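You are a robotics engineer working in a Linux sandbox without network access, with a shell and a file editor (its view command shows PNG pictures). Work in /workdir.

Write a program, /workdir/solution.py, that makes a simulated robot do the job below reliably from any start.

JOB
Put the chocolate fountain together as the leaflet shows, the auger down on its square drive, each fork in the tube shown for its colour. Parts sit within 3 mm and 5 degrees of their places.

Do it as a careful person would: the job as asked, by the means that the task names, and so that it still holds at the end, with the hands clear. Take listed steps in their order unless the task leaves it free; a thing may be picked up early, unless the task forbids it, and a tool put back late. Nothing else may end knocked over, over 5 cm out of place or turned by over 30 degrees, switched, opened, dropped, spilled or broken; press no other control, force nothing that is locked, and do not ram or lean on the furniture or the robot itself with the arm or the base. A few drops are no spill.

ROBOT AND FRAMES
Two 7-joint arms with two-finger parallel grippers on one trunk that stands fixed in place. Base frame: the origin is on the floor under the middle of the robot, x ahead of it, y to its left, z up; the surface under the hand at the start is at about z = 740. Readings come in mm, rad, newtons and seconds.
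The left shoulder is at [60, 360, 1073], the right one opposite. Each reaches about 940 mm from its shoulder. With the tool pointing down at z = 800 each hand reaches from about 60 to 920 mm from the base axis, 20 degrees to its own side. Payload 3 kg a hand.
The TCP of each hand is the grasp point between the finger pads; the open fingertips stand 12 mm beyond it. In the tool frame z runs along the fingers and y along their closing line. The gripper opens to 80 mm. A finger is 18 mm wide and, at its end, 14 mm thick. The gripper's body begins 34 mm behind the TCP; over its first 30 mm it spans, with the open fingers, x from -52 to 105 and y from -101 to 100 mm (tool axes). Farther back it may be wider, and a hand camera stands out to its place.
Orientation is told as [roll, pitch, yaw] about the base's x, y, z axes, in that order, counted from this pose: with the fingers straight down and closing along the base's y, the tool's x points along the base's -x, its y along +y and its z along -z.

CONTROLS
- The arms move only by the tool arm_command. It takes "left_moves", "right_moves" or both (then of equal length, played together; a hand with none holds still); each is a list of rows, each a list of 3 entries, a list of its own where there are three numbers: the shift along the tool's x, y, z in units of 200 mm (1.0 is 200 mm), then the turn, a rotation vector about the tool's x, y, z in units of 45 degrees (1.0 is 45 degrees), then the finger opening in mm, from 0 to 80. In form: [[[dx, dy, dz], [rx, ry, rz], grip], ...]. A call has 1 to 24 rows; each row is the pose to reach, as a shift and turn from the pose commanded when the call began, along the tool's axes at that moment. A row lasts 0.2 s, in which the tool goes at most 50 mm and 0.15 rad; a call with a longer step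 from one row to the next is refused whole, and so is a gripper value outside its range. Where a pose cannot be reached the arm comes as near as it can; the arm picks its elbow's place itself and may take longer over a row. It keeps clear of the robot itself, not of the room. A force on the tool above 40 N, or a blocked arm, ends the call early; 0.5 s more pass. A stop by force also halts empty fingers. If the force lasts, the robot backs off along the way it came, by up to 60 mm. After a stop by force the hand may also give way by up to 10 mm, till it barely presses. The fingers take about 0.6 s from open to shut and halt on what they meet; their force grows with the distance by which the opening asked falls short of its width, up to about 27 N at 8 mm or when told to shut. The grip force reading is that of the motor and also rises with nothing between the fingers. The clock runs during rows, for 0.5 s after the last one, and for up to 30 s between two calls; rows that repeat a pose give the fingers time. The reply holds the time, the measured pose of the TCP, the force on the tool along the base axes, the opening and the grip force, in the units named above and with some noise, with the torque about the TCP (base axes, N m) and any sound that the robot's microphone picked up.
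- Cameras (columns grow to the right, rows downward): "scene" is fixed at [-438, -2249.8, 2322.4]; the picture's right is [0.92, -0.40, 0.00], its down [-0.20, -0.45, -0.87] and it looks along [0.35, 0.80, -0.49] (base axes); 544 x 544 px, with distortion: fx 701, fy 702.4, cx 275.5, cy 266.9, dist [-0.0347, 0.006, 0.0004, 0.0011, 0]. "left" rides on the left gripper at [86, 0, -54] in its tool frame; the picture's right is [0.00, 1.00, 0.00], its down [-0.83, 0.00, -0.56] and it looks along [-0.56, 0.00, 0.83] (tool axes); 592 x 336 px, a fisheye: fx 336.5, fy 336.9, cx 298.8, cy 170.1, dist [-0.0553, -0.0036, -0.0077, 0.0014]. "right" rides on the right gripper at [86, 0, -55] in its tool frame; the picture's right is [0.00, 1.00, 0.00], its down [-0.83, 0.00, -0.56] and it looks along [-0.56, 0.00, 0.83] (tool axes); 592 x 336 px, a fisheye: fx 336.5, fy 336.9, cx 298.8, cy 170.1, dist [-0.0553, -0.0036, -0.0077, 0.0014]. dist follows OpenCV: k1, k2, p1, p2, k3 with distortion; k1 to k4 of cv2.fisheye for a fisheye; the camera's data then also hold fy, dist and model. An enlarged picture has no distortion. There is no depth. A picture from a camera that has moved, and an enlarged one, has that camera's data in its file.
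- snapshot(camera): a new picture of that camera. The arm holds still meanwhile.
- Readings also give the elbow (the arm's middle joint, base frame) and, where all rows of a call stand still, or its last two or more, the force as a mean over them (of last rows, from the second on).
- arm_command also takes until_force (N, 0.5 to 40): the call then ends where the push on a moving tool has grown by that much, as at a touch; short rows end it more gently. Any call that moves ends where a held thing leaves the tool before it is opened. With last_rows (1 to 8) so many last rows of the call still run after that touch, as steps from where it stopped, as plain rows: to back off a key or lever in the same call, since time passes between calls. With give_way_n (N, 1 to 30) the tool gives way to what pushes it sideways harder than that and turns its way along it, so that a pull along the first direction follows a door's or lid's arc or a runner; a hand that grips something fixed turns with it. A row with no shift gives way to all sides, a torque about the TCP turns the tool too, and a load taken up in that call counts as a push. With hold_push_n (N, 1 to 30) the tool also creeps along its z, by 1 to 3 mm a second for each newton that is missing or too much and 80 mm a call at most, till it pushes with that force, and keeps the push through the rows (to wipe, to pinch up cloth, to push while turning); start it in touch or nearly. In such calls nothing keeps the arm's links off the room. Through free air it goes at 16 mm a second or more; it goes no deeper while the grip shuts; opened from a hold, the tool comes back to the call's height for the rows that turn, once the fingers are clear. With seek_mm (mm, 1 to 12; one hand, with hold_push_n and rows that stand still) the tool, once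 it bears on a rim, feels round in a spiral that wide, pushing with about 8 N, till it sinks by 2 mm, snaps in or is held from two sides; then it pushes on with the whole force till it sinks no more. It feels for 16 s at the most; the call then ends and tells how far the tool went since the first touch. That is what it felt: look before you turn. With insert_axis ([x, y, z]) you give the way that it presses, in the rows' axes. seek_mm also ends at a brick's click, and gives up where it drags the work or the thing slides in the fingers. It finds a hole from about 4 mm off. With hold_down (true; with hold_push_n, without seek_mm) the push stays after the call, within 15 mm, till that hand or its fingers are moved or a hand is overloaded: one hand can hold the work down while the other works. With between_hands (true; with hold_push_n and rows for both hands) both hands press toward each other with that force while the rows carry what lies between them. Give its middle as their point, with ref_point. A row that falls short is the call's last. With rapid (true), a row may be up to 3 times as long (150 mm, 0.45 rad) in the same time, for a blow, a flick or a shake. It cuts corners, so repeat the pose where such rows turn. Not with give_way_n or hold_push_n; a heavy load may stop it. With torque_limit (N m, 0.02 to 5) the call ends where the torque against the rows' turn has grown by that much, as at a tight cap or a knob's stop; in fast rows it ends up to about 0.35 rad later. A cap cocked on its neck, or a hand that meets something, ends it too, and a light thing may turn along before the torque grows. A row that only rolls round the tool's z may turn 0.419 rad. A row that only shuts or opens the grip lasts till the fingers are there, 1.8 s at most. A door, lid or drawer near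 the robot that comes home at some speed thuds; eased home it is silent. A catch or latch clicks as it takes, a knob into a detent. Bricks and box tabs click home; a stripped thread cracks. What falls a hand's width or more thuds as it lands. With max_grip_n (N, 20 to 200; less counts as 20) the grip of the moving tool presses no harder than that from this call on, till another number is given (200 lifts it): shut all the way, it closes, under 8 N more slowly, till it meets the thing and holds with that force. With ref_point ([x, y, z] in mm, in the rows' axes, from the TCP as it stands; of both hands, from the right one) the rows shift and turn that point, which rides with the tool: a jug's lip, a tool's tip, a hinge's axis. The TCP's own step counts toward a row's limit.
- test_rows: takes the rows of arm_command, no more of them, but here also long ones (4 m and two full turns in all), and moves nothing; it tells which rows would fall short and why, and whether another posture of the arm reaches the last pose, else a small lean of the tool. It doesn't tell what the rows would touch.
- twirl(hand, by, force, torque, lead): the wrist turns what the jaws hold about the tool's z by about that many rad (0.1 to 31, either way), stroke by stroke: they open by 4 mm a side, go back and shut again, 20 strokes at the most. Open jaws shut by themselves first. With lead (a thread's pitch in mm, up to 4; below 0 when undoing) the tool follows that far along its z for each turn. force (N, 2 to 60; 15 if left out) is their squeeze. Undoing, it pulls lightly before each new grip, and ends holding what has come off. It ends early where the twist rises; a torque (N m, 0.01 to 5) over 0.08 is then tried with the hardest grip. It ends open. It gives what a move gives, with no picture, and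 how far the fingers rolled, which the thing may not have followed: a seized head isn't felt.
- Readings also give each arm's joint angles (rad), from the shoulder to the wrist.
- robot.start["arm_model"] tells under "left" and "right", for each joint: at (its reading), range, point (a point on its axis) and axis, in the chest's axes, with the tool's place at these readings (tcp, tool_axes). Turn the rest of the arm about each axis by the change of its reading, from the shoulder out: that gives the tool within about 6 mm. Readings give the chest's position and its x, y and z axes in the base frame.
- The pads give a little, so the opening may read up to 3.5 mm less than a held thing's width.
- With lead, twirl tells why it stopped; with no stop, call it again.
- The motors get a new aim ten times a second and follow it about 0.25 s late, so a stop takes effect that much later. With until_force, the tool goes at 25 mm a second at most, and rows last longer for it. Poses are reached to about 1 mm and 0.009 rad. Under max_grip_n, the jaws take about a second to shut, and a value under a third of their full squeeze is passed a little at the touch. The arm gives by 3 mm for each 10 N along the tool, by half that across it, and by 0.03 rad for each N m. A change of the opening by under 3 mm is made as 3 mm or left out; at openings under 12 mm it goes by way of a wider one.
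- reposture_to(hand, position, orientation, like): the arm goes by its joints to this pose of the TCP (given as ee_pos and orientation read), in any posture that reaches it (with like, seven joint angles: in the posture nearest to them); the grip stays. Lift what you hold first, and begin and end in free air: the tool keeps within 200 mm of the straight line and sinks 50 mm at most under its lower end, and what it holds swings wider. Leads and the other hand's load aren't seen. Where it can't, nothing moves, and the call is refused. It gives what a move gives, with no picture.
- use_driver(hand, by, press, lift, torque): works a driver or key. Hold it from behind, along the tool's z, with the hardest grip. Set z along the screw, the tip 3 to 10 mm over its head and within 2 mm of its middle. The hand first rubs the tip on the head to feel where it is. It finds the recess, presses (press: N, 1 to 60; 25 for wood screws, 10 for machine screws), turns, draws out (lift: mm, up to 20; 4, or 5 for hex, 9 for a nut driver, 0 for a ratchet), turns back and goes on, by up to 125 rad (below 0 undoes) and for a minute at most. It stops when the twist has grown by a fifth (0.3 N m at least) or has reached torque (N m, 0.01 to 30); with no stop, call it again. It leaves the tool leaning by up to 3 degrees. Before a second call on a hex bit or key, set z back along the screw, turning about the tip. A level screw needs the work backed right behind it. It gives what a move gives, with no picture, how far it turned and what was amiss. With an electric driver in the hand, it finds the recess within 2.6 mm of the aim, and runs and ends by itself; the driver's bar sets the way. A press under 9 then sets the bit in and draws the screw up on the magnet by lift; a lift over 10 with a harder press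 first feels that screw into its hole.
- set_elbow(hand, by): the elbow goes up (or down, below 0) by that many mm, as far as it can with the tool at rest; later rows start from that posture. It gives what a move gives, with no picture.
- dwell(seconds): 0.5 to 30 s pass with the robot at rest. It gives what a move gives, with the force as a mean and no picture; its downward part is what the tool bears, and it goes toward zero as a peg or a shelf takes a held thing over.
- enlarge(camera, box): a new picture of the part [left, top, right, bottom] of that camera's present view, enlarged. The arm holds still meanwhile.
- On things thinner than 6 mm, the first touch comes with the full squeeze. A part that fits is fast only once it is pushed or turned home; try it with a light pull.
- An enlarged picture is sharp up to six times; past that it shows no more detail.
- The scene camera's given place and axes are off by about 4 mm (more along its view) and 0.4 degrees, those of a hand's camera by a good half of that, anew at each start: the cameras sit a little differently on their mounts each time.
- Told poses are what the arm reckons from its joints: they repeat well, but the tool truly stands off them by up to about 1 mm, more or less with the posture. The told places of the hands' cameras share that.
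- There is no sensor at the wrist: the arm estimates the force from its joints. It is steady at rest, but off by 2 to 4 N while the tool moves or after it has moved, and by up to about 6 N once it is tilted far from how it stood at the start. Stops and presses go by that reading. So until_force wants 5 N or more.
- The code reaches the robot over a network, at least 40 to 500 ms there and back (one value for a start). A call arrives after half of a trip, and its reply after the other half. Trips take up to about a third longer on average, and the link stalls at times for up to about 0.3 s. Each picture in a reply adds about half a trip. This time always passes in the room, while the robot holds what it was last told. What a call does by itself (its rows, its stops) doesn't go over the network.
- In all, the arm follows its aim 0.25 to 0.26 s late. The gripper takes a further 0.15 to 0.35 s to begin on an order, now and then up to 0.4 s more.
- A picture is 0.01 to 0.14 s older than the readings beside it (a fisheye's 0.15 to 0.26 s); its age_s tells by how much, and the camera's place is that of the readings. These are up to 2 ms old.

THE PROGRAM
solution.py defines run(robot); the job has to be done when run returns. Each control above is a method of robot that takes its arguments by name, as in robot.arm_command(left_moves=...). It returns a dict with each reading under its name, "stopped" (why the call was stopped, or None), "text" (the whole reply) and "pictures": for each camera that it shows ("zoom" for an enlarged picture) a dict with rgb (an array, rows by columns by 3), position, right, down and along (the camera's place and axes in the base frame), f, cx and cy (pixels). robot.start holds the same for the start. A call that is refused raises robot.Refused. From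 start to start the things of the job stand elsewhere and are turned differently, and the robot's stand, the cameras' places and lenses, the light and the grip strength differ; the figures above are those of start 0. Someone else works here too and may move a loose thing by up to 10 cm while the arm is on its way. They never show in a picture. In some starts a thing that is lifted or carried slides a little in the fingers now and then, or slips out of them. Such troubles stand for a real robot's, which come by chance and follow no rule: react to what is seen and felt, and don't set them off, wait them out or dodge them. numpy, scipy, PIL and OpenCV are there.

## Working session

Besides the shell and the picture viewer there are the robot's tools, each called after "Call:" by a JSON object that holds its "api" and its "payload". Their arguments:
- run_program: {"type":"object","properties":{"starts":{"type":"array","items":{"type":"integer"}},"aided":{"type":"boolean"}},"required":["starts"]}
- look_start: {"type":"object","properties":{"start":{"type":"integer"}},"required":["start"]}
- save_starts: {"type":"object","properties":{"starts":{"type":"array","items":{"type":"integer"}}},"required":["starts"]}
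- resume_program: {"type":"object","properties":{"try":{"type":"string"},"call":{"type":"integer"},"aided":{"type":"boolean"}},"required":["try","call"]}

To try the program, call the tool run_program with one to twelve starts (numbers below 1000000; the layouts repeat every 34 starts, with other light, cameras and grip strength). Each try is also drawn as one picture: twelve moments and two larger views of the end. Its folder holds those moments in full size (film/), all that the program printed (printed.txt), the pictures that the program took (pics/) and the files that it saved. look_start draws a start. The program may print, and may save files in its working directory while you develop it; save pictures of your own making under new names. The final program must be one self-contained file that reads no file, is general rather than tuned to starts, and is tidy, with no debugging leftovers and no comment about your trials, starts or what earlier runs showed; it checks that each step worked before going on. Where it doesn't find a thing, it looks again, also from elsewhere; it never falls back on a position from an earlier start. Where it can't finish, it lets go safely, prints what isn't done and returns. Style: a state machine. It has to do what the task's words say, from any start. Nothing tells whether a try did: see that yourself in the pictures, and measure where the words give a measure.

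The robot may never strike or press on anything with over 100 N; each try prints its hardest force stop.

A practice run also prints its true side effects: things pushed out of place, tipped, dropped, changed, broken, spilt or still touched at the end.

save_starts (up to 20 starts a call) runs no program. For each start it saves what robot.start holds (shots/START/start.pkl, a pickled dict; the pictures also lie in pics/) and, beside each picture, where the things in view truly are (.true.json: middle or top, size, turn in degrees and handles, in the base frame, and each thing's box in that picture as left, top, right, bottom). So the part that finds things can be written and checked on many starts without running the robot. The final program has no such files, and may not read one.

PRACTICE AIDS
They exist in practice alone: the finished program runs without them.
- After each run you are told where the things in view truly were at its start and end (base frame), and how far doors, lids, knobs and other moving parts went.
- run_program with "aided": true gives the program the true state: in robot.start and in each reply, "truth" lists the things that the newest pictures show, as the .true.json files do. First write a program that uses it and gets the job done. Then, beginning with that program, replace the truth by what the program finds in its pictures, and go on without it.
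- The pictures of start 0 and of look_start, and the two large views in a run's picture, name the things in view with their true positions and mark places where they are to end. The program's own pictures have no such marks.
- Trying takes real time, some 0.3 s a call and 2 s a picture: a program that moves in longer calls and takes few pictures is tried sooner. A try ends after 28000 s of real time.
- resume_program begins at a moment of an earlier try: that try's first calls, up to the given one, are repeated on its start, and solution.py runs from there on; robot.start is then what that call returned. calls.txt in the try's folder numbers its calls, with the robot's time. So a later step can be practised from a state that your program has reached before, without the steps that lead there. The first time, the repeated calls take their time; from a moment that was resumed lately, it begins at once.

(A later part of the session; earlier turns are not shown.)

```bash
cd /workdir && cat src/h_job.py | head -420
```

```text
# ----------------------------------------------------------------------------------- close looks

PLAIN = 0.42


def fit_upright(view, thing, reach=16.0, among=()):
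    """An upright thing that stands at a known height."""
    return fit(view, thing, AXES * [reach, reach, 0.3], among=among)


def fit_auger(view, auger, shifts, turns, pivot, among):
    """The auger, whichever way its flight is turned."""
    spun = [auger.at(auger.top, auger.axes @ turned(angle)) for angle in range(0, 360, 30)]
    return best(fit(view, option, shifts, [*turns, 18 * auger.up], pivot, among) for option in spun)


def fit_potted(view, scene):
    """The auger in its pot, in which it may lean. The pot is found anew if it shows."""
    pot = fit_upright(view, scene.pot)
    if is_plain(pot) and (is_plain(pot, 0.1) or norm(pot.thing.top - scene.pot.top) > 5):
        scene.pot = pot.thing
    auger = scene.in_pot()
    return fit_auger(view, auger, AXES * [2.5, 2.5, 0.5], 5 * AXES[:2], auger.foot + 35 * UP, [scene.pot])


def fit_lying_fork(view, fork):
    """A fork that lies flat. Till it has been seen from close by, it may point either way."""
    middle, yaw = fork.top - HANDLE_LENGTH / 2 * fork.up, bearing(-fork.up)
    options = [lying_fork(fork.colour, middle, yaw + flip, middle[2] - TABLE) for flip in ((0,) if fork.inspected else (0, 180))]
    return best(fit(view, option, option.axes.T * [[0.5], [10], [16]], [8 * UP], middle) for option in options)


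def fit_loose(view, thing, scene):
    """A loose thing, near the place and in the pose in which it is thought to be."""
    if thing.kind == "fork" and abs(thing.tilt - 90) < 0.3:
        return fit_lying_fork(view, thing)
    if thing.kind == "auger" and thing.tilt < 10 and norm(thing.foot - scene.pot.foot) < 20:
        return fit_potted(view, scene)
    if thing.stands_on_table():
        found = fit_upright(view, thing)
        others = [Thing(kind, thing.foot + KINDS[kind].height * UP) for kind in TIERS if thing.kind in TIERS and kind != thing.kind]
        return Fit(thing, 0.0) if any(fit_upright(view, other).score > found.score + 0.1 for other in others) else found
    turns = [5 * UP, 2 * leaning(thing.up)[:, 1], *[20 * thing.up] * (thing.kind in SLIM)]
    return fit(view, thing, AXES * [6, 6, 1.5], turns, thing.middle, scene.things())


def fit_across(views, thing, among):
    """A thing laid on several views in turn, each time across the line of sight."""
    scores = []
    for view, reach in zip(views * 2, np.linspace(4.0, 1.5, 2 * len(views))):
        across = frame_about(unit(thing.middle - view.place), AXES[0]).T[:2]
        turns = [*(reach * 60 / max(thing.shape.height, 40) * thing.axes.T[:2]), *[20 * thing.up] * (thing.kind in SLIM)]
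        thing, score = fit(view, thing, reach * across, turns, thing.middle, among)
        scores.append(score)
    return Fit(thing, np.mean(scores[len(views):]))


def rested(thing):
    """The thing upright on the table, or a fork flat on its bed, if it is seen near to that."""
    options = [thing.at(np.r_[thing.middle[:2], TABLE + thing.shape.height], AXES)] * (thing.kind in HOLLOW)
    options += [lying_fork(thing.colour, thing.top - HANDLE_LENGTH / 2 * thing.up, bearing(-thing.up), bed) for bed in FORK_BEDS if thing.colour]
    return next((option for option in options if abs(option.tilt - thing.tilt) < 6 and abs(option.middle[2] - thing.middle[2]) < 4.5), thing)


def locate(views, lead, scene):
    """A lost thing near a lead: just as the lead has it, or in any other pose. An odd pose has to show more plainly."""
    among, found = scene.things(), Search(views, lead, scene.things()).nearby(30.0)
    options = [lead, *(option.thing for option in found[:5] if option.score > 0.75 * found[0].score)]
    if lead.kind == "auger":
        options = [fit_auger(views[0], way, 3 * AXES, 3 * way.axes.T[:2], way.middle, among).thing
                   for option in options[:3] for way in (option, option.laid(option.middle, -option.up))]
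        options += [way.at(way.top + turns * FLIGHT_PITCH * way.up) for way in options[2:] for turns in (-1, 1)]

    def oddity(thing):
        return 0.0 if thing.rests_on_table() or at_home(thing, scene.home(thing)) else 0.06 + 0.04 * (thing.tilt > 110)
    return best(Fit(thing, score - oddity(thing)) for thing, score in (fit_across(views, option, among) for option in options))


def find_leads(before, plan, scene, thing):
    """Poses in which a lost thing may be, the likeliest first: those that it would have by design, then mere places."""
    known, home = scene.things(), scene.home(thing)
    leads = [home] if home and norm((home.top - thing.top)[:2]) < 50 else []
    if thing.kind == "auger":
        leads += [scene.in_pot()] * bool(norm((scene.pot.top - thing.top)[:2]) < 130)
    else:
        leads += find_forks(plan, [thing.colour], known) if thing.colour else find_parts(plan, [thing.kind], known)
    likeness = 0.3 + plan.share(12.0, lambda log: tint(log, thing.colour) > 0.1) if thing.colour else 1.0
    on_table, on_base = (blobs(plan, likeness * novelty(before, plan, things))[:3] for things in (known, known[1:]))
    for place in [*on_table, thing.middle[:2], *on_base]:
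        if all(norm(place - lead.middle[:2]) > 35 for lead in leads):
            leads.append(thing.stood(place, tilted(thing.resting_tilts()[-1], 0.0)))
    return leads + [thing.laid(scene.base.top + 65 * heading(yaw) + 20 * UP, heading(yaw + 90)) for yaw in (0, 120, 240)]


def at_home(thing, home):
    return home is not None and norm(thing.top - home.top) < (6.0 if thing.colour else 3.5) and thing.tilt < 6


def is_plain(found, beyond=0.0):
    """Whether enough of a thing's edges show. Those of the auger are white on white."""
    return found.score > PLAIN + beyond - 0.06 * (found.thing.kind == "auger")


def plain(found):
    if not is_plain(found):
        raise Trouble(f"the {found.thing.name} is not where it was")
    return found.thing


# ------------------------------------------------------------------------------------- the job

SURVEY_POSES = (("left", (540, 380, 1100, 0, 25)), ("left", (660, 330, 1080, 0, 0)), ("left", (560, 100, 1100, 0, 15)),
                ("right", (540, -250, 1100, 0, 25)), ("right", (660, -220, 1080, 0, 0)), ("right", (660, -20, 1060, 0, -10)))
LEAFLET_AREA = ((760, -300), (1000, 100))
ELSEWHERE = np.array([(0, 0, 0, 0, 0), (-30, 50, 30, 20, 0), (20, -50, 10, -20, 0), (-70, 0, 70, 0, -5)], float)
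PECKS = np.array([0 * UP, 0 * UP, *(1.5 * heading(np.arange(0, 360, 90))), *(2.8 * heading(np.arange(30, 390, 60))),
                  *(4.5 * heading(np.arange(0, 360, 45)))])
SEATED, DRIVE_HEIGHT, PLAY = 6.0, 12.0, 0.7


class Job:
    """The state machine: each state does one thing, checks it, and returns the next state."""

    MOST_TROUBLES, MOST_STATES = 8, 90

    def __init__(self, robot):
        self.rig, self.scene, self.faults = Rig(robot), Scene(), (Trouble, ValueError, robot.Refused)
        self.errand = self.first_views = self.leads = None
        self.troubles, self.states, self.moved, self.tower_axis = Counter(), Counter(), Counter(), {}
        self.vantage = self.misses = 0
        self.calibrated = self.retried = False

    def run(self):
        state = self.survey
        while state:
            step = self.progress()
            self.states[step] += 1
            if self.troubles[step] >= self.MOST_TROUBLES or self.states[step] > self.MOST_STATES:
                return self.give_up()
            try:
                state = state()
            except self.faults as trouble:
                print(f"{state.__name__}: {trouble}")
                self.troubles[step] += 1
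                state = self.recover

    def progress(self):
        return self.scene.built + len(self.scene.planted)

    # ------------------------------------------------------------------------------ finding out

    def survey(self):
        self.vantage = self.troubles[0]
        self.first_views = self.look_over()
        plan = Plan(self.first_views, *SURVEY_AREA, 1.5)
        self.scene.base = find_base(plan)
        self.take_stock(plan)
        if not self.scene.pot or len(self.scene.missing()) > self.vantage:
            raise Trouble("not all of the kit is in sight")
        return self.read_leaflet

    def read_leaflet(self):
        scene, (low, high) = self.scene, np.array(LEAFLET_AREA, float)
        corners = leaflet_marks(np.array([(x, y, TABLE) for x, y in itertools.product(*zip(low, high))]))
        first, foot, _ = read_marks(self.rig.look("right", corners.reshape(-1, 3)), low, high)
        order, foot, score = read_marks(self.rig.look("right", leaflet_marks(foot), 30), foot[:2] - 15, foot[:2] + 15)
        if order != first or score < 0.3:
            raise Trouble("the leaflet's plan cannot be read")
        print("forks, from the base's +y to its -y:", ", ".join(order))
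        scene.order, scene.room = order, Room(self.first_views, scene.things(), foot)
        return self.calibrate

    def calibrate(self):
        """Finds how each hand's camera sits on its mount, from several sights of the base."""
        rig, scene = self.rig, self.scene
        for hand in reversed(HANDS):
            sightings, middle = [], scene.base.top + 62 * scene.base.axes[:, 0]
            for pose in plan_sights(scene, hand):
                self.travel(hand, pose, 80)
                view = rig.look_at(hand, scene.base)
                found = fit(view, scene.base, AXES * [10, 10, 8], [4 * UP], middle)
                found = fit(view, found.thing, AXES * 1.5, AXES * 1.0, middle)
                if found.score > PLAIN:
                    sightings.append((view, found.thing))
            if len(sightings) < 3:
                raise Trouble(f"the {hand} camera has too few sights of the base")
            rig.mount[hand], scene.base = solve_mount(sightings, scene.base)
        for view, (hand, _) in zip(self.first_views, SURVEY_POSES):
            view.remount(rig.mount[hand])
        self.take_stock(Plan(self.first_views, *SURVEY_AREA, 1.5))
        self.calibrated = True
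        self.troubles.clear()
        return self.choose

    def look_over(self):
        """Views of the whole table: from other places after each miss, and from high enough."""
        views = []
        for hand, pose in SURVEY_POSES:
            options = shifted(pose + ELSEWHERE[(self.vantage + self.misses) % len(ELSEWHERE)], np.arange(0, 300, 20)[:, None] * UP)
            options = np.array([drawn_in(hand, option) for option in options])
            self.travel(hand, options[np.argmax(self.scene.space().gap(whole_arm(hand, options, self.rig.balls(hand))) > 40)], 80)
            views.append(self.rig.look(hand))
            views[-1].open *= 1 - views[-1].covered_by([self.rig.held(hand)] if self.rig.load[hand] else [])
        return views

    def take_stock(self, plan):
        scene = self.scene
        parts = find_parts(plan, ["pot", *(kind for kind, _ in STEPS if kind != "auger")], [scene.base])
        forks = find_forks(plan, COLOURS, [scene.base, *parts])
        scene.pot = next((part for part in parts if part.kind == "pot"), scene.pot)
        scene.loose = [part for part in parts if part.kind != "pot"] + forks + ([scene.in_pot()] if scene.pot else [])
        scene.rest = np.mean([thing.middle[:2] for thing in forks or [scene.base]], 0)

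    def choose(self):
        scene, self.errand, self.retried = self.scene, None, False
        if scene.missing():
            return self.resurvey
        if not scene.wanted():
            return self.finish
        if scene.built < len(STEPS):
            self.errand = next_part(scene, self.moved)
        elif all(thing.inspected for thing in scene.loose):
            self.errand = next_fork(scene, self.moved)
        else:
            return self.inspect_forks
        if self.errand.score < -40:
            scene.lose(self.errand.thing)
            raise Trouble(f"there is no way to take the {self.errand.thing.name}")
        return self.sight_tower if self.errand.purpose == "seat" else self.take

    def inspect_forks(self):
        scene = self.scene
        first = next(thing for thing in scene.loose if not thing.inspected)
        forks = [thing for thing in scene.loose if not thing.inspected and norm(thing.top - first.top) < 125]
        hand, pose = plan_looks(scene, np.mean([fork.middle for fork in forks], 0), 240)[0]
        self.travel(hand, pose, 80)
        for fork in forks:
            scene.lose(fork)
            view = self.rig.look(hand, (fork.top - HANDLE_LENGTH / 2 * fork.up)[None], fork.shape.height - HANDLE_LENGTH / 2)
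            scene.add(plain(fit_loose(view, fork, scene)))
        return self.choose

    def sight_tower(self):
        """Looks at what the part goes on, with the hand turned as it will be then. The play of the joints must not add up,
        so the aim goes back by that much toward where this hand first saw the tower's axis."""
        scene, hand, top = self.scene, self.errand.placer, self.scene.tower_top()
        self.travel(hand, backed(self.errand.drop), 80)
        seen = plain(fit_upright(self.rig.look_at(hand, top, among=scene.things()), top, 10, scene.things())).top[:2]
        if norm(self.tower_axis.get(hand, np.inf) - seen) > 5:
            self.tower_axis[hand] = seen
        drift = seen - self.tower_axis[hand]
        scene.base = scene.base.at(np.r_[seen - unit(drift) * min(norm(drift), PLAY), scene.base.top[2]])
        return self.take

    # -------------------------------------------------------------------------------- handling

    def take(self):
        """Takes the errand's thing. Its place counts as unknown from the look till the fingers have it."""
        rig, scene, errand = self.rig, self.scene, self.errand
        hand, thing = errand.hand, errand.thing
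        self.travel(hand, backed(errand.pick), errand.opening)
        scene.lose(thing)
        seen = plain(fit_loose(rig.look_at(hand, thing, *[scene.pot] * (thing.kind == "auger" and not thing.lying)), thing, scene))
        if norm(seen.top - thing.top) > 18:
            scene.add(seen)
            return self.choose
        standing = seen.kind in SLIM and seen.tilt < 7
        gripped = seen.at(seen.top, frame_about(UP, seen.axes[:, 0])) if standing else seen
        yaw = errand.pick[3] + seen.lying * wrap(bearing(seen.up) - bearing(thing.up))
        scene.shunned.append((hand, errand.pick))
        rig.grasp(hand, gripped, grips(gripped, [errand.style], np.array([yaw]))[0, 0], errand.style.width)
        scene.shunned.pop()
        if standing:
            rig.go(hand, shifted(rig.pose(hand), (seen.foot - seen.top) * [1, 1, 0]), 5.0)
        rig.lift(hand, lift_off(scene.space(), rig.held(hand)))
        return self.carry_on()

    def carry_on(self):
        """The state that takes the errand on from a lifted load."""
        if self.rig.holder() != self.errand.placer:
            return self.hand_over
        return {"seat": self.seat, "plant": self.plant, "aside": self.put_aside}[self.errand.purpose]

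    def fit_load(self, hand, eye):
        """The load of a hand as the camera of the hand eye shows it. It may have slid and swung between the pads."""
        held, (tcp, axes), among = self.rig.held(hand), self.rig.frame(hand), self.scene.things()
        view, across, options = self.rig.look_at(eye, held, among=among), 1.5 if eye == hand else 3.0, []
        side, ahead = axes[:, 1], np.cross(axes[:, 1], held.up)
        for slide, swing in ((4, 2), (12, 9), (20, 25)):
            shifts = [slide * held.up, across * side, (2.5 if eye == hand and held.tilt < 20 else min(slide, 10)) * ahead]
            found = fit(view, held, shifts, [swing * side, across * ahead, *[8 * held.up] * (held.kind == "auger")], tcp, among)
            options.append(found._replace(score=found.score - 0.002 * swing))
        if held.kind == "fork" and eye != hand:
            views = [self.rig.look_at(hand, held), view]
            return best(fit_across(views, option.thing, among) for option in options)
        return best(options)

    def check_load(self, hand):
        self.rig.hold(hand, plain(self.fit_load(hand, hand)))

    def bring(self, hand, target, clear):
        """Carries the load to a height over its target. Tells the yaw in which to let it down."""
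        yaw = self.errand.drop[3]
        poses = poses_for(self.rig.load[hand], target, placing_yaws(target, yaw))
        pose = poses[np.argmax(rate(self.scene.space(), hand, poses, release_opening(target), clear * UP) - 0.1 * np.abs(poses[:, 3] - yaw))]
        self.travel(hand, drawn_in(hand, shifted(pose, clear * UP)))
        return pose[3]

    def line_up(self, hand, target, clear):
        """Brings the load over its target, finds how it sits in the fingers and allows for that."""
        self.bring(hand, target, clear + 25)
        self.check_load(hand)
        return self.bring(hand, target, clear)

    def let_down(self, hand, target, yaw, height, force=8.0):
        """Lowers the load from a height over its target till it touches. Tells how high it stays."""
        pose = poses_for(self.rig.load[hand], target, np.array(yaw))
        if pose[2] + height > self.rig.pose(hand)[2] + 1:
            self.rig.lift(hand, (pose[2] + height - self.rig.pose(hand)[2]) * UP)
        self.rig.settle(hand, shifted(pose, height * UP))
        self.rig.feel(hand, -(height + SEATED + 4) * UP, force)
        return self.rig.pose(hand)[2] - pose[2]

    def touch_down(self, hand, target, yaw, height, rest, force=8.0):
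        """Like let_down. If the load stays neither at its target nor at rest over it, it may have slid, so it is looked at."""
        high = self.let_down(hand, target, yaw, height, force)
        if min(abs(high), abs(high - rest)) > 3 and high < rest + 10:
            self.check_load(hand)
        return self.rig.held(hand).foot[2] - target.foot[2]

    def peck(self, hand, target, yaw, clear, rest=0.0):
        """Feels about till the load sinks to its target, or to rest over it. Tells how high it stays."""
        height = clear
        for count, offset in enumerate(PECKS):
            high = self.touch_down(hand, target.at(target.top + offset), yaw, height, rest)
            if -SEATED < high < rest + SEATED:
                return high
            if high < 0 and count > 0:
                break
            height = min(high + 5, clear)
            if count % 6 == 0:
                self.rig.lift(hand, (clear - high) * UP)
                self.check_load(hand)
                height = clear
        raise Trouble(f"the {target.name} does not go into its place")

    def seat(self):
        hand, target = self.errand.placer, self.scene.seat(self.scene.built)
        clear, self.errand = entry(self.scene, target, self.scene.built), self.errand._replace(target=target)
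        high = self.peck(hand, target, self.line_up(hand, target, clear), clear, DRIVE_HEIGHT * (target.kind == "auger"))
        return self.turn_auger if high > SEATED else self.check_seated

    def turn_auger(self):
        """Turns the auger step by step till its socket drops over the square drive."""
        hand, target = self.errand.placer, self.errand.target
        held, yaw = self.rig.held(hand), self.rig.pose(hand)[3]
        target = target.at(np.r_[held.foot[:2], target.top[2]])
        square = wrap(bearing(target.axes[:, 0]) - bearing(held.axes[:, 0]), 90)
        for step in sorted(np.arange(-45, 45, 5.0), key=abs):
            if self.touch_down(hand, target, yaw + wrap(square + step, 90), DRIVE_HEIGHT + 3, DRIVE_HEIGHT, 6.0) < SEATED:
                return self.check_seated
        raise Trouble("the auger does not drop on its drive")

    def hand_over(self):
        rig, giver, taker = self.rig, self.errand.hand, self.errand.placer
        style = top_style(self.errand.thing, self.errand.drop[4])
        give, take = plan_meeting(self.scene, giver, rig.load[giver], style)
        self.travel(giver, give)
        self.reach(taker, backed(take), style.width + 22)
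        seen = plain(self.fit_load(giver, taker))
        rig.hold(giver, seen)
        rig.grasp(taker, seen, grips(seen, [style], take[3:4])[0, 0], style.width)
        rig.let_go(giver)
        return self.carry_on()

    def plant(self):
        hand, colour = self.errand.placer, self.errand.thing.colour
        target, tube = self.scene.planted_fork(colour), self.scene.tube(colour)
        clear = entry(self.scene, target, self.scene.built)
        yaw = self.line_up(hand, target, clear + 8)
        target = target.at(plain(fit_upright(self.rig.look_at(hand, tube), tube, 12)).top + HANDLE_LENGTH * UP)
        self.errand = self.errand._replace(target=target)
        self.peck(hand, target, yaw, clear)
        return self.check_seated

    def check_seated(self):
        hand, target, among = self.errand.placer, self.errand.target, self.scene.things()
        shown = target.at(target.top, frame_about(UP, self.rig.let_go(hand).axes[:, 0]))
        found = fit(self.rig.look_at(hand, shown, among=among), shown, AXES * [4, 4, 14], among=among)
        if not is_plain(found, -0.1) or not at_home(found.thing, target):
            raise Trouble(f"the {target.name} is not seen in its place")
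        self.scene.tick_off(target)
        return self.choose

    def put_aside(self):
        hand, target = self.errand.placer, self.errand.target
        self.bring(hand, target, 40.0)
        found = self.fit_load(hand, hand)
        if is_plain(found, 0.05):
            self.rig.hold(hand, found.thing)
        self.let_down(hand, target, self.bring(hand, target, 20.0), 20.0, 6.0)
        self.moved[target.name] += 1
        left = self.rig.let_go(hand)
        if abs(target.tilt - target.resting_tilt()) < 1:
            self.scene.add(target.at(np.r_[left.top[:2], target.top[2]], frame_about(target.up, left.axes[:, 0])))
        else:
            self.scene.lose(left)
        return self.choose

    def travel(self, hand, goal, opening=None):
        """Takes a hand to a pose, with the other hand parked."""
        self.park(OTHER[hand])
        self.reach(hand, goal, opening)

    def park(self, hand):
        if effort(self.rig.pose(hand) - PARKED[hand]) > 20:
            self.reach(hand, PARKED[hand], tolerance=100.0)
```

```bash
cd /workdir && sed -n 420,545p src/h_job.py; cat src/g_rig.py
```

```text
    def reach(self, hand, goal, opening=None, tolerance=15.0):
        """Takes a hand to a pose through free space. It turns in stages, and smaller ones when it is tilted, to keep the elbow up."""
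        rig, other, laden = self.rig, OTHER[hand], bool(self.rig.load[hand])
        space = self.scene.space(other=whole_arm(other, rig.pose(other), rig.balls(other)))
        for care in ((22, 2, 0), (10, 2, 0), (10, 2, 50), (10, 30, 50), (2, 30, 50)):
            route = space.route(hand, rig.pose(hand), goal, rig.balls(hand), laden, *care)
            if route is not None:
                break
        else:
            self.scene.shunned.append((hand, goal))
            raise NoWay(f"the {hand} hand finds no free way")
        for leg, end in enumerate(route):
            if opening is not None and not laden and leg == len(route) - 1:
                rig.grip[hand] = min(float(opening), 80.0)
            start = rig.pose(hand)
            turn = 55 if max(abs(start[4]), abs(end[4])) < 32 else 25
            for pose in np.linspace(start, end, 2 + int(max(effort(end - start) / 330, norm((end - start)[3:]) / turn)))[1:]:
                rig.go(hand, pose)
                self.tend_elbow(hand)
        if effort(goal - rig.pose(hand)) > tolerance:
            raise Trouble(f"the {hand} hand does not reach its place")

    def tend_elbow(self, hand):
        if self.scene.space().gap(carried(self.rig.pose(hand), self.rig.balls(hand))) > 15:
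            self.rig.raise_elbow(hand)

    # --------------------------------------------------------------------------- after trouble

    def recover(self):
        """Gets the hands clear of whatever they were at."""
        rig, space = self.rig, self.scene.space()
        if rig.last:
            self.scene.lose(rig.last)
        for hand in sorted(HANDS, key=lambda hand: bool(rig.load[hand])):
            self.tend_elbow(hand)
            if rig.load[hand]:
                rig.lift(hand, lift_off(space, rig.held(hand)))
            elif effort(rig.pose(hand) - PARKED[hand]) > 20:
                rig.fingers(hand, max(rig.opening(hand), rig.grip[hand], 20))
                here, back = space.gap(whole_arm(hand, np.array([rig.pose(hand), backed(rig.pose(hand))]), rig.balls(hand)))
                if back > min(here, 5) - 1:
                    rig.draw_back(hand)
        rig.last = None
        return self.resurvey if self.calibrated else self.survey

    def resurvey(self):
        """Finds whether what stands on the table has been moved, and leads to what is lost."""
        scene, plan = self.scene, Plan(self.look_over(), *SURVEY_AREA, 1.5)
        scene.base = find_base(plan, scene.base)
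        for thing in [thing for thing in (scene.pot, *scene.loose) if thing.stands_on_table()]:
            for found in find_parts(plan, [thing.kind], [other for other in scene.things() if other is not thing and other.kind != "auger"]):
                if 6 < norm(found.top - thing.top) < 130:
                    scene.shift(thing, found)
        if self.rig.holder():
            return self.relieve
        if not scene.missing():
            return self.choose
        self.leads = find_leads(Plan(self.first_views, *SURVEY_AREA, 1.5), plan, scene, scene.missing()[0])
        return self.search

    def search(self):
        """Looks closely at the next lead to a lost thing."""
        scene = self.scene
        if not self.leads:
            self.misses += 1
            raise Trouble(f"the {scene.missing()[0].name} is not in sight")
        lead, views = self.leads.pop(0), []
        try:
            for hand, pose in plan_looks(scene, lead.middle, (280, 330, 240)[self.misses % 3]):
                self.travel(hand, pose, 80)
                views.append(self.rig.look(hand, lead.middle[None], 60 + lead.shape.height / 2))
        except NoWay:
            return self.search
        found = locate(views, lead, scene)
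        if is_plain(found, -0.03) and norm(found.thing.middle - lead.middle) > 0.5 * lead.shape.height + 10 and not found.thing.rests_on_table():
            self.leads.insert(0, found.thing)
            return self.search
        if not is_plain(found, 0.03):
            return self.search
        if at_home(found.thing, scene.home(lead)):
            scene.tick_off(lead)
        else:
            scene.add(rested(found.thing))
        self.misses = 0
        return self.choose

    def relieve(self):
        """With a load in hand: tries once more with one that cannot stand by itself, and else puts it down."""
        hand = self.rig.holder()
        if self.retried or self.rig.load[hand].kind not in SLIM:
            with contextlib.suppress(NoWay):
                self.errand = plan_relief(self.scene, hand, self.rig.load[hand])
        self.retried = True
        return self.carry_on()

    # ---------------------------------------------------------------------------------- endings

    def finish(self):
        for hand in HANDS:
            self.park(hand)
        print("the fountain is assembled")

    def give_up(self):
        """Puts down what is held, on bare table or else where it is, draws the hands back and tells what is left to do."""
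        rig, hand = self.rig, self.rig.holder()
        with contextlib.suppress(*self.faults):
            if hand:
                self.errand = plan_relief(self.scene, hand, rig.load[hand])
                self.put_aside()
        with contextlib.suppress(*self.faults):
            if rig.holder():
                rig.feel(hand, (TABLE - rig.pose(hand)[2]) * UP, 6.0)
                rig.let_go(hand)
        for hand in HANDS:
            with contextlib.suppress(*self.faults):
                self.park(hand)
        print("not done:", ", ".join(thing.name for thing in self.scene.wanted()) if self.scene.base else "the whole job")


def run(robot):
    Job(robot).run()


# ---------------------------------------------------------------------------------------- arms

class Rig:
    """The two arms with their cameras. load: what a hand holds, in its tool's axes, and caught: at what opening.
    last: where a load was last felt."""

    def __init__(self, robot):
        self.robot, self.reply = robot, robot.start
        self.yaw = {hand: np.degrees(self.reply[hand + "_orientation"][2]) for hand in HANDS}
        self.grip = {hand: min(self.opening(hand), 80.0) for hand in HANDS}
        self.load, self.last, self.caught = dict.fromkeys(HANDS), None, {}
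        self.mount = {hand: np.zeros(6) for hand in HANDS}
        self.lens = {hand: self._view(hand, robot.start["pictures"][hand]) for hand in HANDS}

    def frame(self, hand):
        turn = Rotation.from_euler("xyz", self.reply[hand + "_orientation"]).as_matrix()
        return np.array(self.reply[hand + "_ee_pos"], float), turn * [-1, 1, -1]

    def pose(self, hand):
        tcp, axes = self.frame(hand)
        yaw = self.yaw[hand] + wrap(bearing(axes[:, 1]) - 90 - self.yaw[hand])
        return pose_of(tcp, yaw, np.degrees(np.arctan2(axes[2, 0], -axes[2, 2])))

    def opening(self, hand):
        return float(self.reply[hand + "_opening"])

    def held(self, hand):
        return self.load[hand].out_of(*self.frame(hand))

    def hold(self, hand, thing):
        self.load[hand], self.last = thing.into(*self.frame(hand)), thing

    def holder(self):
        return next((hand for hand in HANDS if self.load[hand]), None)

    def balls(self, hand):
        fingers = finger_balls(max(self.opening(hand), self.grip[hand]))
        return np.concatenate([HAND_BALLS, fingers, *([self.load[hand].balls()] if self.load[hand] else [])])

    def _note(self, reply):
        self.reply = reply
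        for hand in filter(self.load.get, HANDS):
            self.last = self.held(hand)
            if abs(self.opening(hand) - self.grip[hand]) < min(abs(self.caught[hand] - self.grip[hand]) / 2, 6.5):
                self.load[hand] = None
                raise Trouble(f"the {self.last.name} has slipped out of the fingers")

    def _command(self, hand, rows, **limits):
        """Tells why the rows were stopped, if they were. If that is a loss of the load, the fingers get time to show it."""
        self._note(self.robot.arm_command(**{hand + "_moves": rows}, **limits))
        stopped = self.reply["stopped"]
        if stopped and "left the tool" in stopped:
            self._note(self.robot.dwell(seconds=1.5))
            raise Trouble(f"the {hand} hand has lost its hold")
        return stopped

    def move(self, hand, goal, pace=40.0, **limits):
        """A straight move that starts and ends softly. Tells why it was stopped, if it was."""
        start, (tcp, axes) = self.pose(hand), self.frame(hand)
        length = max(norm(goal[:3] - start[:3]) / pace, norm(goal[3:] - start[3:]) / 7.0)
        count = int(length) + (1 if length < 0.4 else 3)
        steps = np.minimum(np.minimum(np.arange(count) + 1, np.arange(count, 0, -1)), 3)
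        poses = start + np.cumsum(steps)[:, None] / steps.sum() * (goal - start)
        for chunk in np.array_split(poses, 1 + count // 22):
            turns = Rotation.from_matrix(axes.T @ tool_axes(chunk)).as_rotvec(degrees=True) / 45
            rows = [[shift.tolist(), turn.tolist(), self.grip[hand]] for shift, turn in zip((chunk[:, :3] - tcp) @ axes / 200, turns)]
            self.yaw[hand], tcp, axes = chunk[-1, 3], chunk[-1, :3], tool_axes(chunk[-1])
            if stopped := self._command(hand, rows, **limits):
                return stopped

    def go(self, hand, goal, pace=40.0):
        if stopped := self.move(hand, goal, pace):
            raise Trouble(f"the {hand} arm was stopped: {stopped}")

    def lift(self, hand, shift):
        self.go(hand, shifted(self.pose(hand), shift), 15.0)

    def draw_back(self, hand):
        self.go(hand, drawn_in(hand, backed(self.pose(hand))), 20.0)

    def raise_elbow(self, hand):
        """Undoes the roll of the upper arm, which builds up as the tool turns and swings the elbow aside."""
        for _ in range(2):
            joints = np.array(self.reply[hand + "_joint angles"], float)
            if abs(joints[2]) > 0.16:
                joints[[0, 2]] += 1.25 * joints[2] * np.array([np.cos(joints[1]), -1])
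                with contextlib.suppress(self.robot.Refused):
                    self._note(self.robot.reposture_to(hand=hand, position=self.reply[hand + "_ee_pos"],
                                                       orientation=self.reply[hand + "_orientation"], like=joints.tolist()))

    def settle(self, hand, goal):
        """Goes to a nearby pose as exactly as the arm can."""
        for _ in range(4):
            if effort(goal - self.pose(hand)) < 0.6:
                return
            self.go(hand, goal, 20.0)
        if effort(goal - self.pose(hand)) > 4:
            raise Trouble(f"the {hand} hand does not reach its place")

    def feel(self, hand, shift, force=8.0):
        """Moves slowly by a shift, till a touch at most. Tells whether there was one."""
        return bool(self.move(hand, shifted(self.pose(hand), shift), 10.0, until_force=force))

    def fingers(self, hand, opening):
        self.grip[hand] = min(float(opening), 80.0)
        self._command(hand, [[[0, 0, 0], [0, 0, 0], self.grip[hand]]])

    def grasp(self, hand, thing, pose, width):
        """Comes in from the backed pose and shuts the fingers on a thing, or spreads them in it."""
        opening = self.grip[hand]
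        self.settle(hand, backed(pose))
        if self.feel(hand, pose[:3] - self.pose(hand)[:3]):
            if norm(pose[:3] - self.pose(hand)[:3]) > 2.5:
                self.draw_back(hand)
                raise Trouble(f"the {hand} hand has met something on its way to the {thing.name}")
            self.go(hand, backed(self.pose(hand), 1.5), 5.0)
        self.fingers(hand, 0 if width > 0 else 30)
        if abs(self.opening(hand) - abs(width)) > 4:
            self.fingers(hand, opening)
            self.draw_back(hand)
            raise Trouble(f"the fingers have not caught the {thing.name}")
        self.caught[hand] = self.opening(hand)
        self.hold(hand, squared(thing, self.pose(hand)))

    def let_go(self, hand):
        """Lets go and draws back. Tells where the load is left."""
        thing, self.load[hand] = self.held(hand), None
        self.fingers(hand, 0 if self.grip[hand] else release_opening(thing))
        self.draw_back(hand)
        return thing

    def look(self, hand, points=None, margin=15.0):
        """A picture at rest: an enlarged one that shows these points with a margin, or else the whole view."""
        self._note(self.robot.dwell(seconds=0.5))
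        if points is not None:
            lens, (tcp, axes) = self.lens[hand], self.frame(hand)
            points = lens.tcp + (points - tcp) @ axes @ lens.tool.T
            size = np.array(lens.rgb.shape[1::-1])
            pixels = np.clip(lens.project(points), 0, size)
            half = np.ptp(pixels, axis=0).max() / 2
            if half < 0.6 * size.min():
                half = np.clip(half + margin * lens.scale(points.mean(0)), 46, size.min() / 2)
                middle = np.clip((pixels.min(0) + pixels.max(0)) / 2, half, size - half)
                box = [int(value) for value in np.r_[middle - half, middle + half]]
                return self._view(hand, self.robot.enlarge(camera=hand, box=box)["pictures"]["zoom"])
        return self._view(hand, self.robot.snapshot(camera=hand)["pictures"][hand])

    def look_at(self, hand, *things, among=()):
        eye = carried(self.pose(hand), np.r_[CAMERA, 0][None])[0, :3]
        return self.look(hand, np.concatenate([thing.wire(eye, among)[0] for thing in things]))

    def _view(self, hand, picture):
        return View(picture, *self.frame(hand), self.opening(hand), self.mount[hand])
```

```bash
cd /workdir && cat src/f_plan.py
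```

```text
# ------------------------------------------------------------------------------------ planning

# A way to hold a thing: how far below its top the TCP lies, the hand's pitch if it stood upright, and its width there.
Style = namedtuple("Style", "depth lean width")

# A hand takes thing in this style with the pose pick. The placer, that hand or the other, leaves it at target with the pose drop.
Errand = namedtuple("Errand", "score purpose thing hand placer target style pick opening drop", defaults=[None] * 9)

YAWS = np.arange(-270.0, 271.0, 7.5)
PITCHES = (0, 10, 17, 24, 30, 36, 42, 48, -8, -15)
SLIM_LEANS, STEEP_LEANS = (0, -10, -20, -30, 10), (-25, -35, -42, -48, -55)
MOST_PITCH, MOST_SKEW = 62.0, 53.0
POOR, FAIR, GOOD = -3.0, 8.0, 17.0


def tip_reach(pitch):
    """How far the fingertips reach below the TCP."""
    return 12 * np.cos(np.radians(pitch)) + 9 * np.abs(np.sin(np.radians(pitch)))


def top_style(thing, lean):
    return Style(thing.shape.depth - tip_reach(lean), lean, thing.shape.width)


def top_styles(thing):
    leans = (SLIM_LEANS if thing.kind in SLIM else PITCHES) + STEEP_LEANS * bool(thing.kind == "auger" or thing.tilt > 10 and not thing.colour)
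    return [top_style(thing, lean) for lean in leans]


def side_styles(thing, leans):
    """Ways to hold a thing that lies or stands on its head: with the hand's pitch added to these leans, or straight from within."""
    return [Style(depth, lean + pitch, width) for depth, width in thing.shape.holds for lean in leans for pitch in PITCHES
            if width > 0 or lean == -180 and abs(pitch) <= 10]


def giving_styles(thing):
    """Those that leave its top to the other hand, within sight."""
    return [style for style in side_styles(thing, (-90, -180))
            if style.lean < -70 and (thing.shape.depth + 18 < style.depth < HANDLE_LENGTH or style.width < 0)]


def lean_of(load):
    return np.degrees(np.arctan2(load.up[0], -load.up[2]))


def slope(thing, yaws):
    """How far a thing leans toward these headings."""
    return np.degrees(np.arctan2(heading(yaws) @ thing.up, thing.up[2]))


def grips(thing, styles, yaws):
    """Poses, by style and yaw, that hold a thing. On one that lies, the tips stay just clear of its bed;
    one that stands is held nearer to the tips when the hand is stretched out."""
    depth, lean, _ = np.array(styles, float).T[..., None]
    pitch = wrap(lean + slope(thing, yaws))
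    raised = thing.lying * np.maximum(tip_reach(pitch) - thing.drop(AXES[0]) + 1, 0)
    short = (thing.tilt < 10) * 0.45 * np.clip(pitch - 36, 0, 12)
    return pose_of(thing.top - depth[..., None] * thing.up + raised[..., None] * UP + short[..., None] * heading(yaws), yaws, pitch)


def poses_for(load, target, yaws):
    """Poses in which a load, given in the tool's axes, stands or lies as target does."""
    poses = pose_of(target.foot, yaws, wrap(lean_of(load) + slope(target, yaws)))
    return shifted(poses, -tool_axes(poses) @ load.foot)


def placing_yaws(target, yaw=0.0):
    return yaw + YAWS if abs(target.up[2]) > 0.99 else bearing(target.up) + 180.0 * np.arange(-2, 3)


def squared(thing, pose):
    """A thing as it sits once the fingers have shut on it."""
    side = heading(pose[3] + 90)
    up, grip = unit(thing.up - side * dot(thing.up, side)), thing.top + thing.up * dot(pose[:3] - thing.top, thing.up)
    return thing.at(grip + side * dot(pose[:3] - grip, side) + up * dot(thing.top - grip, thing.up), frame_about(up, thing.axes[:, 0]))


def release_opening(thing):
    return thing.shape.width + (7 if thing.kind == "fork" else 14)


def lift_off(space, thing):
    """The shift that frees a thing before it travels: straight up, or along a rod that sticks out aslant."""
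    way = thing.up * np.sign(thing.up[2]) if thing.kind in SLIM and 0.3 < abs(thing.up[2]) < 0.95 else UP
    shifts = np.arange(30.0, 250.0, 5.0)[:, None] * np.r_[way, 0]
    return shifts[np.argmax(space.gap(thing.balls() + shifts[:, None], thing) > 12), :3]


def entry(scene, target, step):
    """How far over its place a thing's foot is clear of what it goes on or into."""
    summit = TUBE_TOP if target.kind == "fork" else max([KINDS["base"].height + 15, *(height for _, height in STEPS[:step])])
    return TABLE + summit + 12 - target.foot[2]


def rate(space, hand, poses, opening, lift, between=None):
    """The merit of the worst pose on the way to each of these and away by the shift lift, less tolls for awkward and shunned ones."""
    way = np.stack([poses, backed(poses), shifted(poses, lift / 2), shifted(poses, lift)])
    winding = np.abs(poses[..., 3] - bearing(poses[..., :3] - shoulder(hand)))
    toll = np.maximum(0.12 * poses[..., 4], -0.3 * poses[..., 4]) + 0.01 * winding
    toll += sum(15 * (effort(way - pose) < 40).any(0) for side, pose in space.shunned if side == hand)
    merit, apart = space.merit(hand, way, opening, between).min(0), np.full(toll.shape, np.inf)
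    across = (merit > -100) & (SIDE[hand] * poses[..., 1] < 0)
    apart[across] = off_parked(hand, way[-1][across])
    return np.minimum(merit, apart - 10) - toll


def picks(space, hand, thing, styles):
    """Poses, by style and yaw, in which a hand may take a thing, their openings and their ratings."""
    yaws, width = YAWS + wrap(bearing(thing.up), 7.5), np.array(styles)[:, 2:]
    poses, skews = grips(thing, styles, yaws), np.minimum(np.abs(np.arcsin(0.9999 * heading(yaws + 90) @ thing.up)), 1.5)
    spare = release_opening(thing) - thing.shape.width + 2 if thing.lying else 22
    openings = width / np.cos(skews) + 18 * np.tan(skews) + spare
    able = (np.degrees(skews) < MOST_SKEW) & (openings < 70 + spare) & (np.abs(poses[..., 4]) < MOST_PITCH)
    openings, ratings = np.minimum(openings, 80) * (width > 0), np.full(able.shape, -1000.0)
    ratings[able] = rate(space, hand, poses[able], openings[able], lift_off(space, thing), thing)
    ratings -= 0.25 * thing.shape.width / thing.shape.depth * np.degrees(skews) + 4 * (np.abs(width) < 10)
    swings, balls = able & thing.lying & (skews > 0.02), thing.balls()
    for share in (0.5, 1.0) * bool(swings.any()):
        tcp, turns = poses[swings][:, None, :3], turned(share * wrap(bearing(thing.up) - poses[swings][:, 3], 180))
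        swung = np.concatenate([tcp + (balls[:, :3] - tcp) @ turns, np.tile(balls[:, 3:], (len(tcp), 1, 1))], -1)
        ratings[swings] = np.minimum(ratings[swings], 4 * space.gap(swung, thing))
    return poses, openings, ratings


def placings(space, hand, target, styles, lift):
    """Poses, by style and yaw, in which a hand may leave a thing at its target, and their ratings."""
    planting = target.kind == "fork" and not target.lying
    aslant = np.add.outer(np.arange(-60.0, 61.0, 10.0), [-360, 0, 360]).ravel()
    poses = grips(target, styles, bearing(-target.axes[:, 0]) + aslant if planting else placing_yaws(target))
    able, ratings = np.abs(poses[..., 4]) < MOST_PITCH, np.full(poses.shape[:-1], -1000.0)
    ratings[able] = rate(space, hand, poses[able], release_opening(target), lift * UP)
    if planting:
        ratings -= 8 * (wrap(aslant) != 0) + 0.05 * np.abs(wrap(aslant))
    if target.kind == "auger" and not target.lying:
        ratings = np.minimum(ratings, minimum_filter1d(space.merit(hand, poses, release_opening(target)), 15, axis=1))
    return poses, ratings


def matched(errand, styles, taking, leaving):
    """The errand with its best pick and drop. These are of one style, unless there is a single drop to go with any."""
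    (poses, openings, takes), (drops, ratings) = taking, leaving
    scores = np.minimum(takes.max(1), ratings.max(1))
    style = np.argmax(scores + 0.1 * (takes.max(1) + ratings.max(1)))
    way, end = takes[style].argmax(), style % len(drops)
    return errand._replace(score=errand.score + scores[style], style=styles[style], pick=poses[style, way], opening=openings[style, way],
                           drop=drops[end, ratings[end].argmax()])


class Delivery:
    """The ways to bring a loose thing to its place in the fountain, once the turn of a step has come."""

    def __init__(self, scene, thing, step):
        self.scene, self.thing, self.step, self.styles = scene, thing, step, top_styles(thing)
        self.target = scene.planted_fork(thing.colour) if thing.colour else scene.seat(step)
        lift = entry(scene, self.target, step) + 20
        self.ends = {hand: placings(scene.space(step, thing), hand, self.target, self.styles, lift) for hand in HANDS}
        self.limit = max(ratings.max() for _, ratings in self.ends.values())
        self.direct = self.starting_at(thing)

    def starting_at(self, place):
        """The best errand for the thing at this place: by one hand, or from hand to hand."""
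        space, options = self.scene.space(self.step, self.thing), []
        space.things.append(place)
        for placer, (drops, ratings) in self.ends.items():
            errand = Errand(0.0, "plant" if place.colour else "seat", place, placer, placer, self.target)
            options.append(matched(errand, self.styles, picks(space, placer, place, self.styles), (drops, ratings)))
            styles = giving_styles(place)
            if styles and place.tilt > 30:
                unbent = np.array(self.styles)[:, 1] <= 0
                end = drops[unbent].reshape(1, -1, 5), ratings[unbent].reshape(1, -1)
                options.append(matched(errand._replace(hand=OTHER[placer]), styles, picks(space, OTHER[placer], place, styles), end))
        return best(options)

    def by_the_table(self):
        """The best errand that first puts it on the table at a better place."""
        scene, thing, options = self.scene, self.thing, [Errand(-np.inf)]
        styles = self.styles + side_styles(thing, (-90, 90, -180)) * bool(thing.tilt > 30)
        placer = max(HANDS, key=lambda hand: self.ends[hand][1].max())
        for hand in HANDS:
            taking = picks(scene.space(), hand, thing, styles)
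            enough = min(taking[2].max(), self.limit, GOOD)
            places = scene.free_places(thing, thing.resting_tilt(), (hand, OTHER[placer]) if thing.lying else (hand,))
            for place in itertools.islice(places, 60 if enough > POOR else 0):
                if best(options).score >= enough:
                    break
                leaving = placings(scene.space(without=thing), hand, place, styles, 40.0)
                option = matched(Errand(0.0, "aside", thing, hand, hand, place), styles, taking, leaving)
                if option.score > best(options).score:
                    options.append(option._replace(score=min(option.score, self.starting_at(place).score)))
        return best(options)


def next_part(scene, moved):
    """The errand for the next step, or first one that saves a part which would be hard to take in its turn."""
    waiting, errands = sorted(scene.loose, key=lambda thing: norm(thing.middle[:2] - scene.base.top[:2])), []
    for step in range(scene.built, len(STEPS)):
        thing = next(thing for thing in waiting if thing.kind == STEPS[step][0])
        waiting.remove(thing)
        delivery = Delivery(scene, thing, step)
        errands.append(delivery.direct)
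        if delivery.direct.score < min(FAIR, delivery.limit - 4) and moved[thing.name] < 3 and (thing.lying or thing.kind != "auger"):
            aside = delivery.by_the_table()
            if aside.score > max(delivery.direct.score + 4, POOR):
                return aside
    return errands[0]


def next_fork(scene, moved):
    """The best errand for any of the forks: to its tube, or else to where the giving hand can take it."""
    deliveries = [Delivery(scene, fork, scene.built) for fork in scene.loose]
    options = [delivery.direct for delivery in deliveries]
    for delivery in deliveries:
        if best(options).score < min(FAIR, delivery.limit - 4) and moved[delivery.thing.name] < 3:
            aside = delivery.by_the_table()
            options.append(aside._replace(score=aside.score - 4))
    return best(options)


def plan_relief(scene, hand, load):
    """The errand that rids a hand of its load: on bare table, as near to a pose of rest as the hand can bring it."""
    pitches = [wrap(lean_of(load) + way * tilt) for tilt in load.resting_tilts() for way in (-1, 1)]
    pitch = np.clip(min(pitches, key=lambda option: abs(option - 10)), -25, 45)
    for place in itertools.islice(scene.free_places(load, round(abs(wrap(pitch - lean_of(load)))), (hand,)), 80):
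        poses = poses_for(load, place, placing_yaws(place))
        ratings = rate(scene.space(), hand, poses, release_opening(load), 40.0 * UP)
        if ratings.max() > POOR:
            return Errand(ratings.max(), "aside", load, hand, hand, place, drop=poses[ratings.argmax()])
    raise NoWay(f"there is no place to put the {load.name} down")


def plan_meeting(scene, giver, load, style):
    """The pose in which the giver holds out its load, and that in which the other hand takes it by its top in this style."""
    space, taker, opening = scene.space(), OTHER[giver], min(style.width + 22, 80)
    tilt, yaws = 90.0 * (abs(lean_of(load)) > 125), SIDE[taker] * np.arange(0.0, 181.0, 15.0)
    gives = np.array(list(itertools.product((380, 450, 520), range(-270, 271, 90), TABLE + np.arange(200, 441, 80), yaws, [wrap(lean_of(load) + tilt)])))
    takes = pose_of(gives[:, :3] + tool_axes(gives) @ (load.top - style.depth * load.up), gives[:, 3] - 180 * SIDE[taker], style.lean - tilt)
    ways = np.stack([gives, backed(gives)]), np.stack([takes, backed(takes)])
    merits = np.min([*space.merit(giver, ways[0], opening), *space.merit(taker, ways[1], opening), space.gap(carried(gives, load.balls())) - 25,
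                     off_parked(giver, gives) - 30, off_parked(taker, takes) - 30], 0)
    slack = np.min([*arm_state(giver, ways[0])[1], *arm_state(taker, ways[1])[1]], 0)
    bonus = 0.05 * np.minimum(slack, 60) - 0.03 * (gives[:, 2] - TABLE) - 0.05 * scene.room.exposure(gives)
    some = np.argsort(-merits - bonus)[:100]
    arms = whole_arm(giver, ways[0][:, some], HAND_BALLS), whole_arm(taker, takes[some], np.r_[HAND_BALLS, finger_balls(opening)])
    merits = np.min([merits[some], *(10 + gap_between(*arms))], 0)
    if merits.max() < POOR:
        raise NoWay("the hands find no place to meet")
    choice = some[np.argmax(merits + bonus[some])]
    return gives[choice], takes[choice]


def look_poses(point, pitch, distance):
    """Poses of all yaws in which the camera looks at a point from a distance."""
    poses = pose_of(point, YAWS, pitch)
    return shifted(poses, -tool_axes(poses) @ (CAMERA + distance * SIGHT))


def plan_looks(scene, point, distance):
    """Two pairs of a hand and a pose that see a point well: one from above if it can, the other from another side."""
    space, poses = scene.space(), np.concatenate([look_poses(point, pitch, distance) for pitch in (45, 20, 0, -12, -30)])
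    ways = -tool_axes(poses) @ SIGHT
    sights = np.insert(point + np.arange(40, distance, 20)[:, None] * ways[:, None], 3, 15.0, -1)
    ratings = np.array([rate(space, hand, poses, 80.0, 0 * UP) for hand in HANDS]) + 0.4 * np.minimum(space.gap(sights), 10)
    if ratings.max() < -20:
        raise NoWay("no camera can look there")
    side, first = np.unravel_index(np.argmax(ratings + 30 * ways[:, 2]), ratings.shape)
    ratings[side] += 3
    other, second = np.unravel_index(np.argmax(ratings + 25 * np.minimum(norm(ways - ways[first]), 0.8)), ratings.shape)
    return (HANDS[side], poses[first]), (HANDS[other], poses[second])


def plan_sights(scene, hand):
    """Poses from which a hand's camera sees the base, from sides and ranges as different as can be."""
    poses = []
    for share, pitch, distance in ((0.0, 0, 240), (0.25, 25, 320), (0.5, 0, 210), (0.75, 25, 210), (1.0, 0, 290)):
        options = look_poses(scene.base.top + scene.base.axes @ [62, 0, -6], pitch, distance)
        options = options[scene.space().merit(hand, options, 80.0) > 20]
        poses += [options[int(share * (len(options) - 1))]] if len(options) else []
    return poses
```

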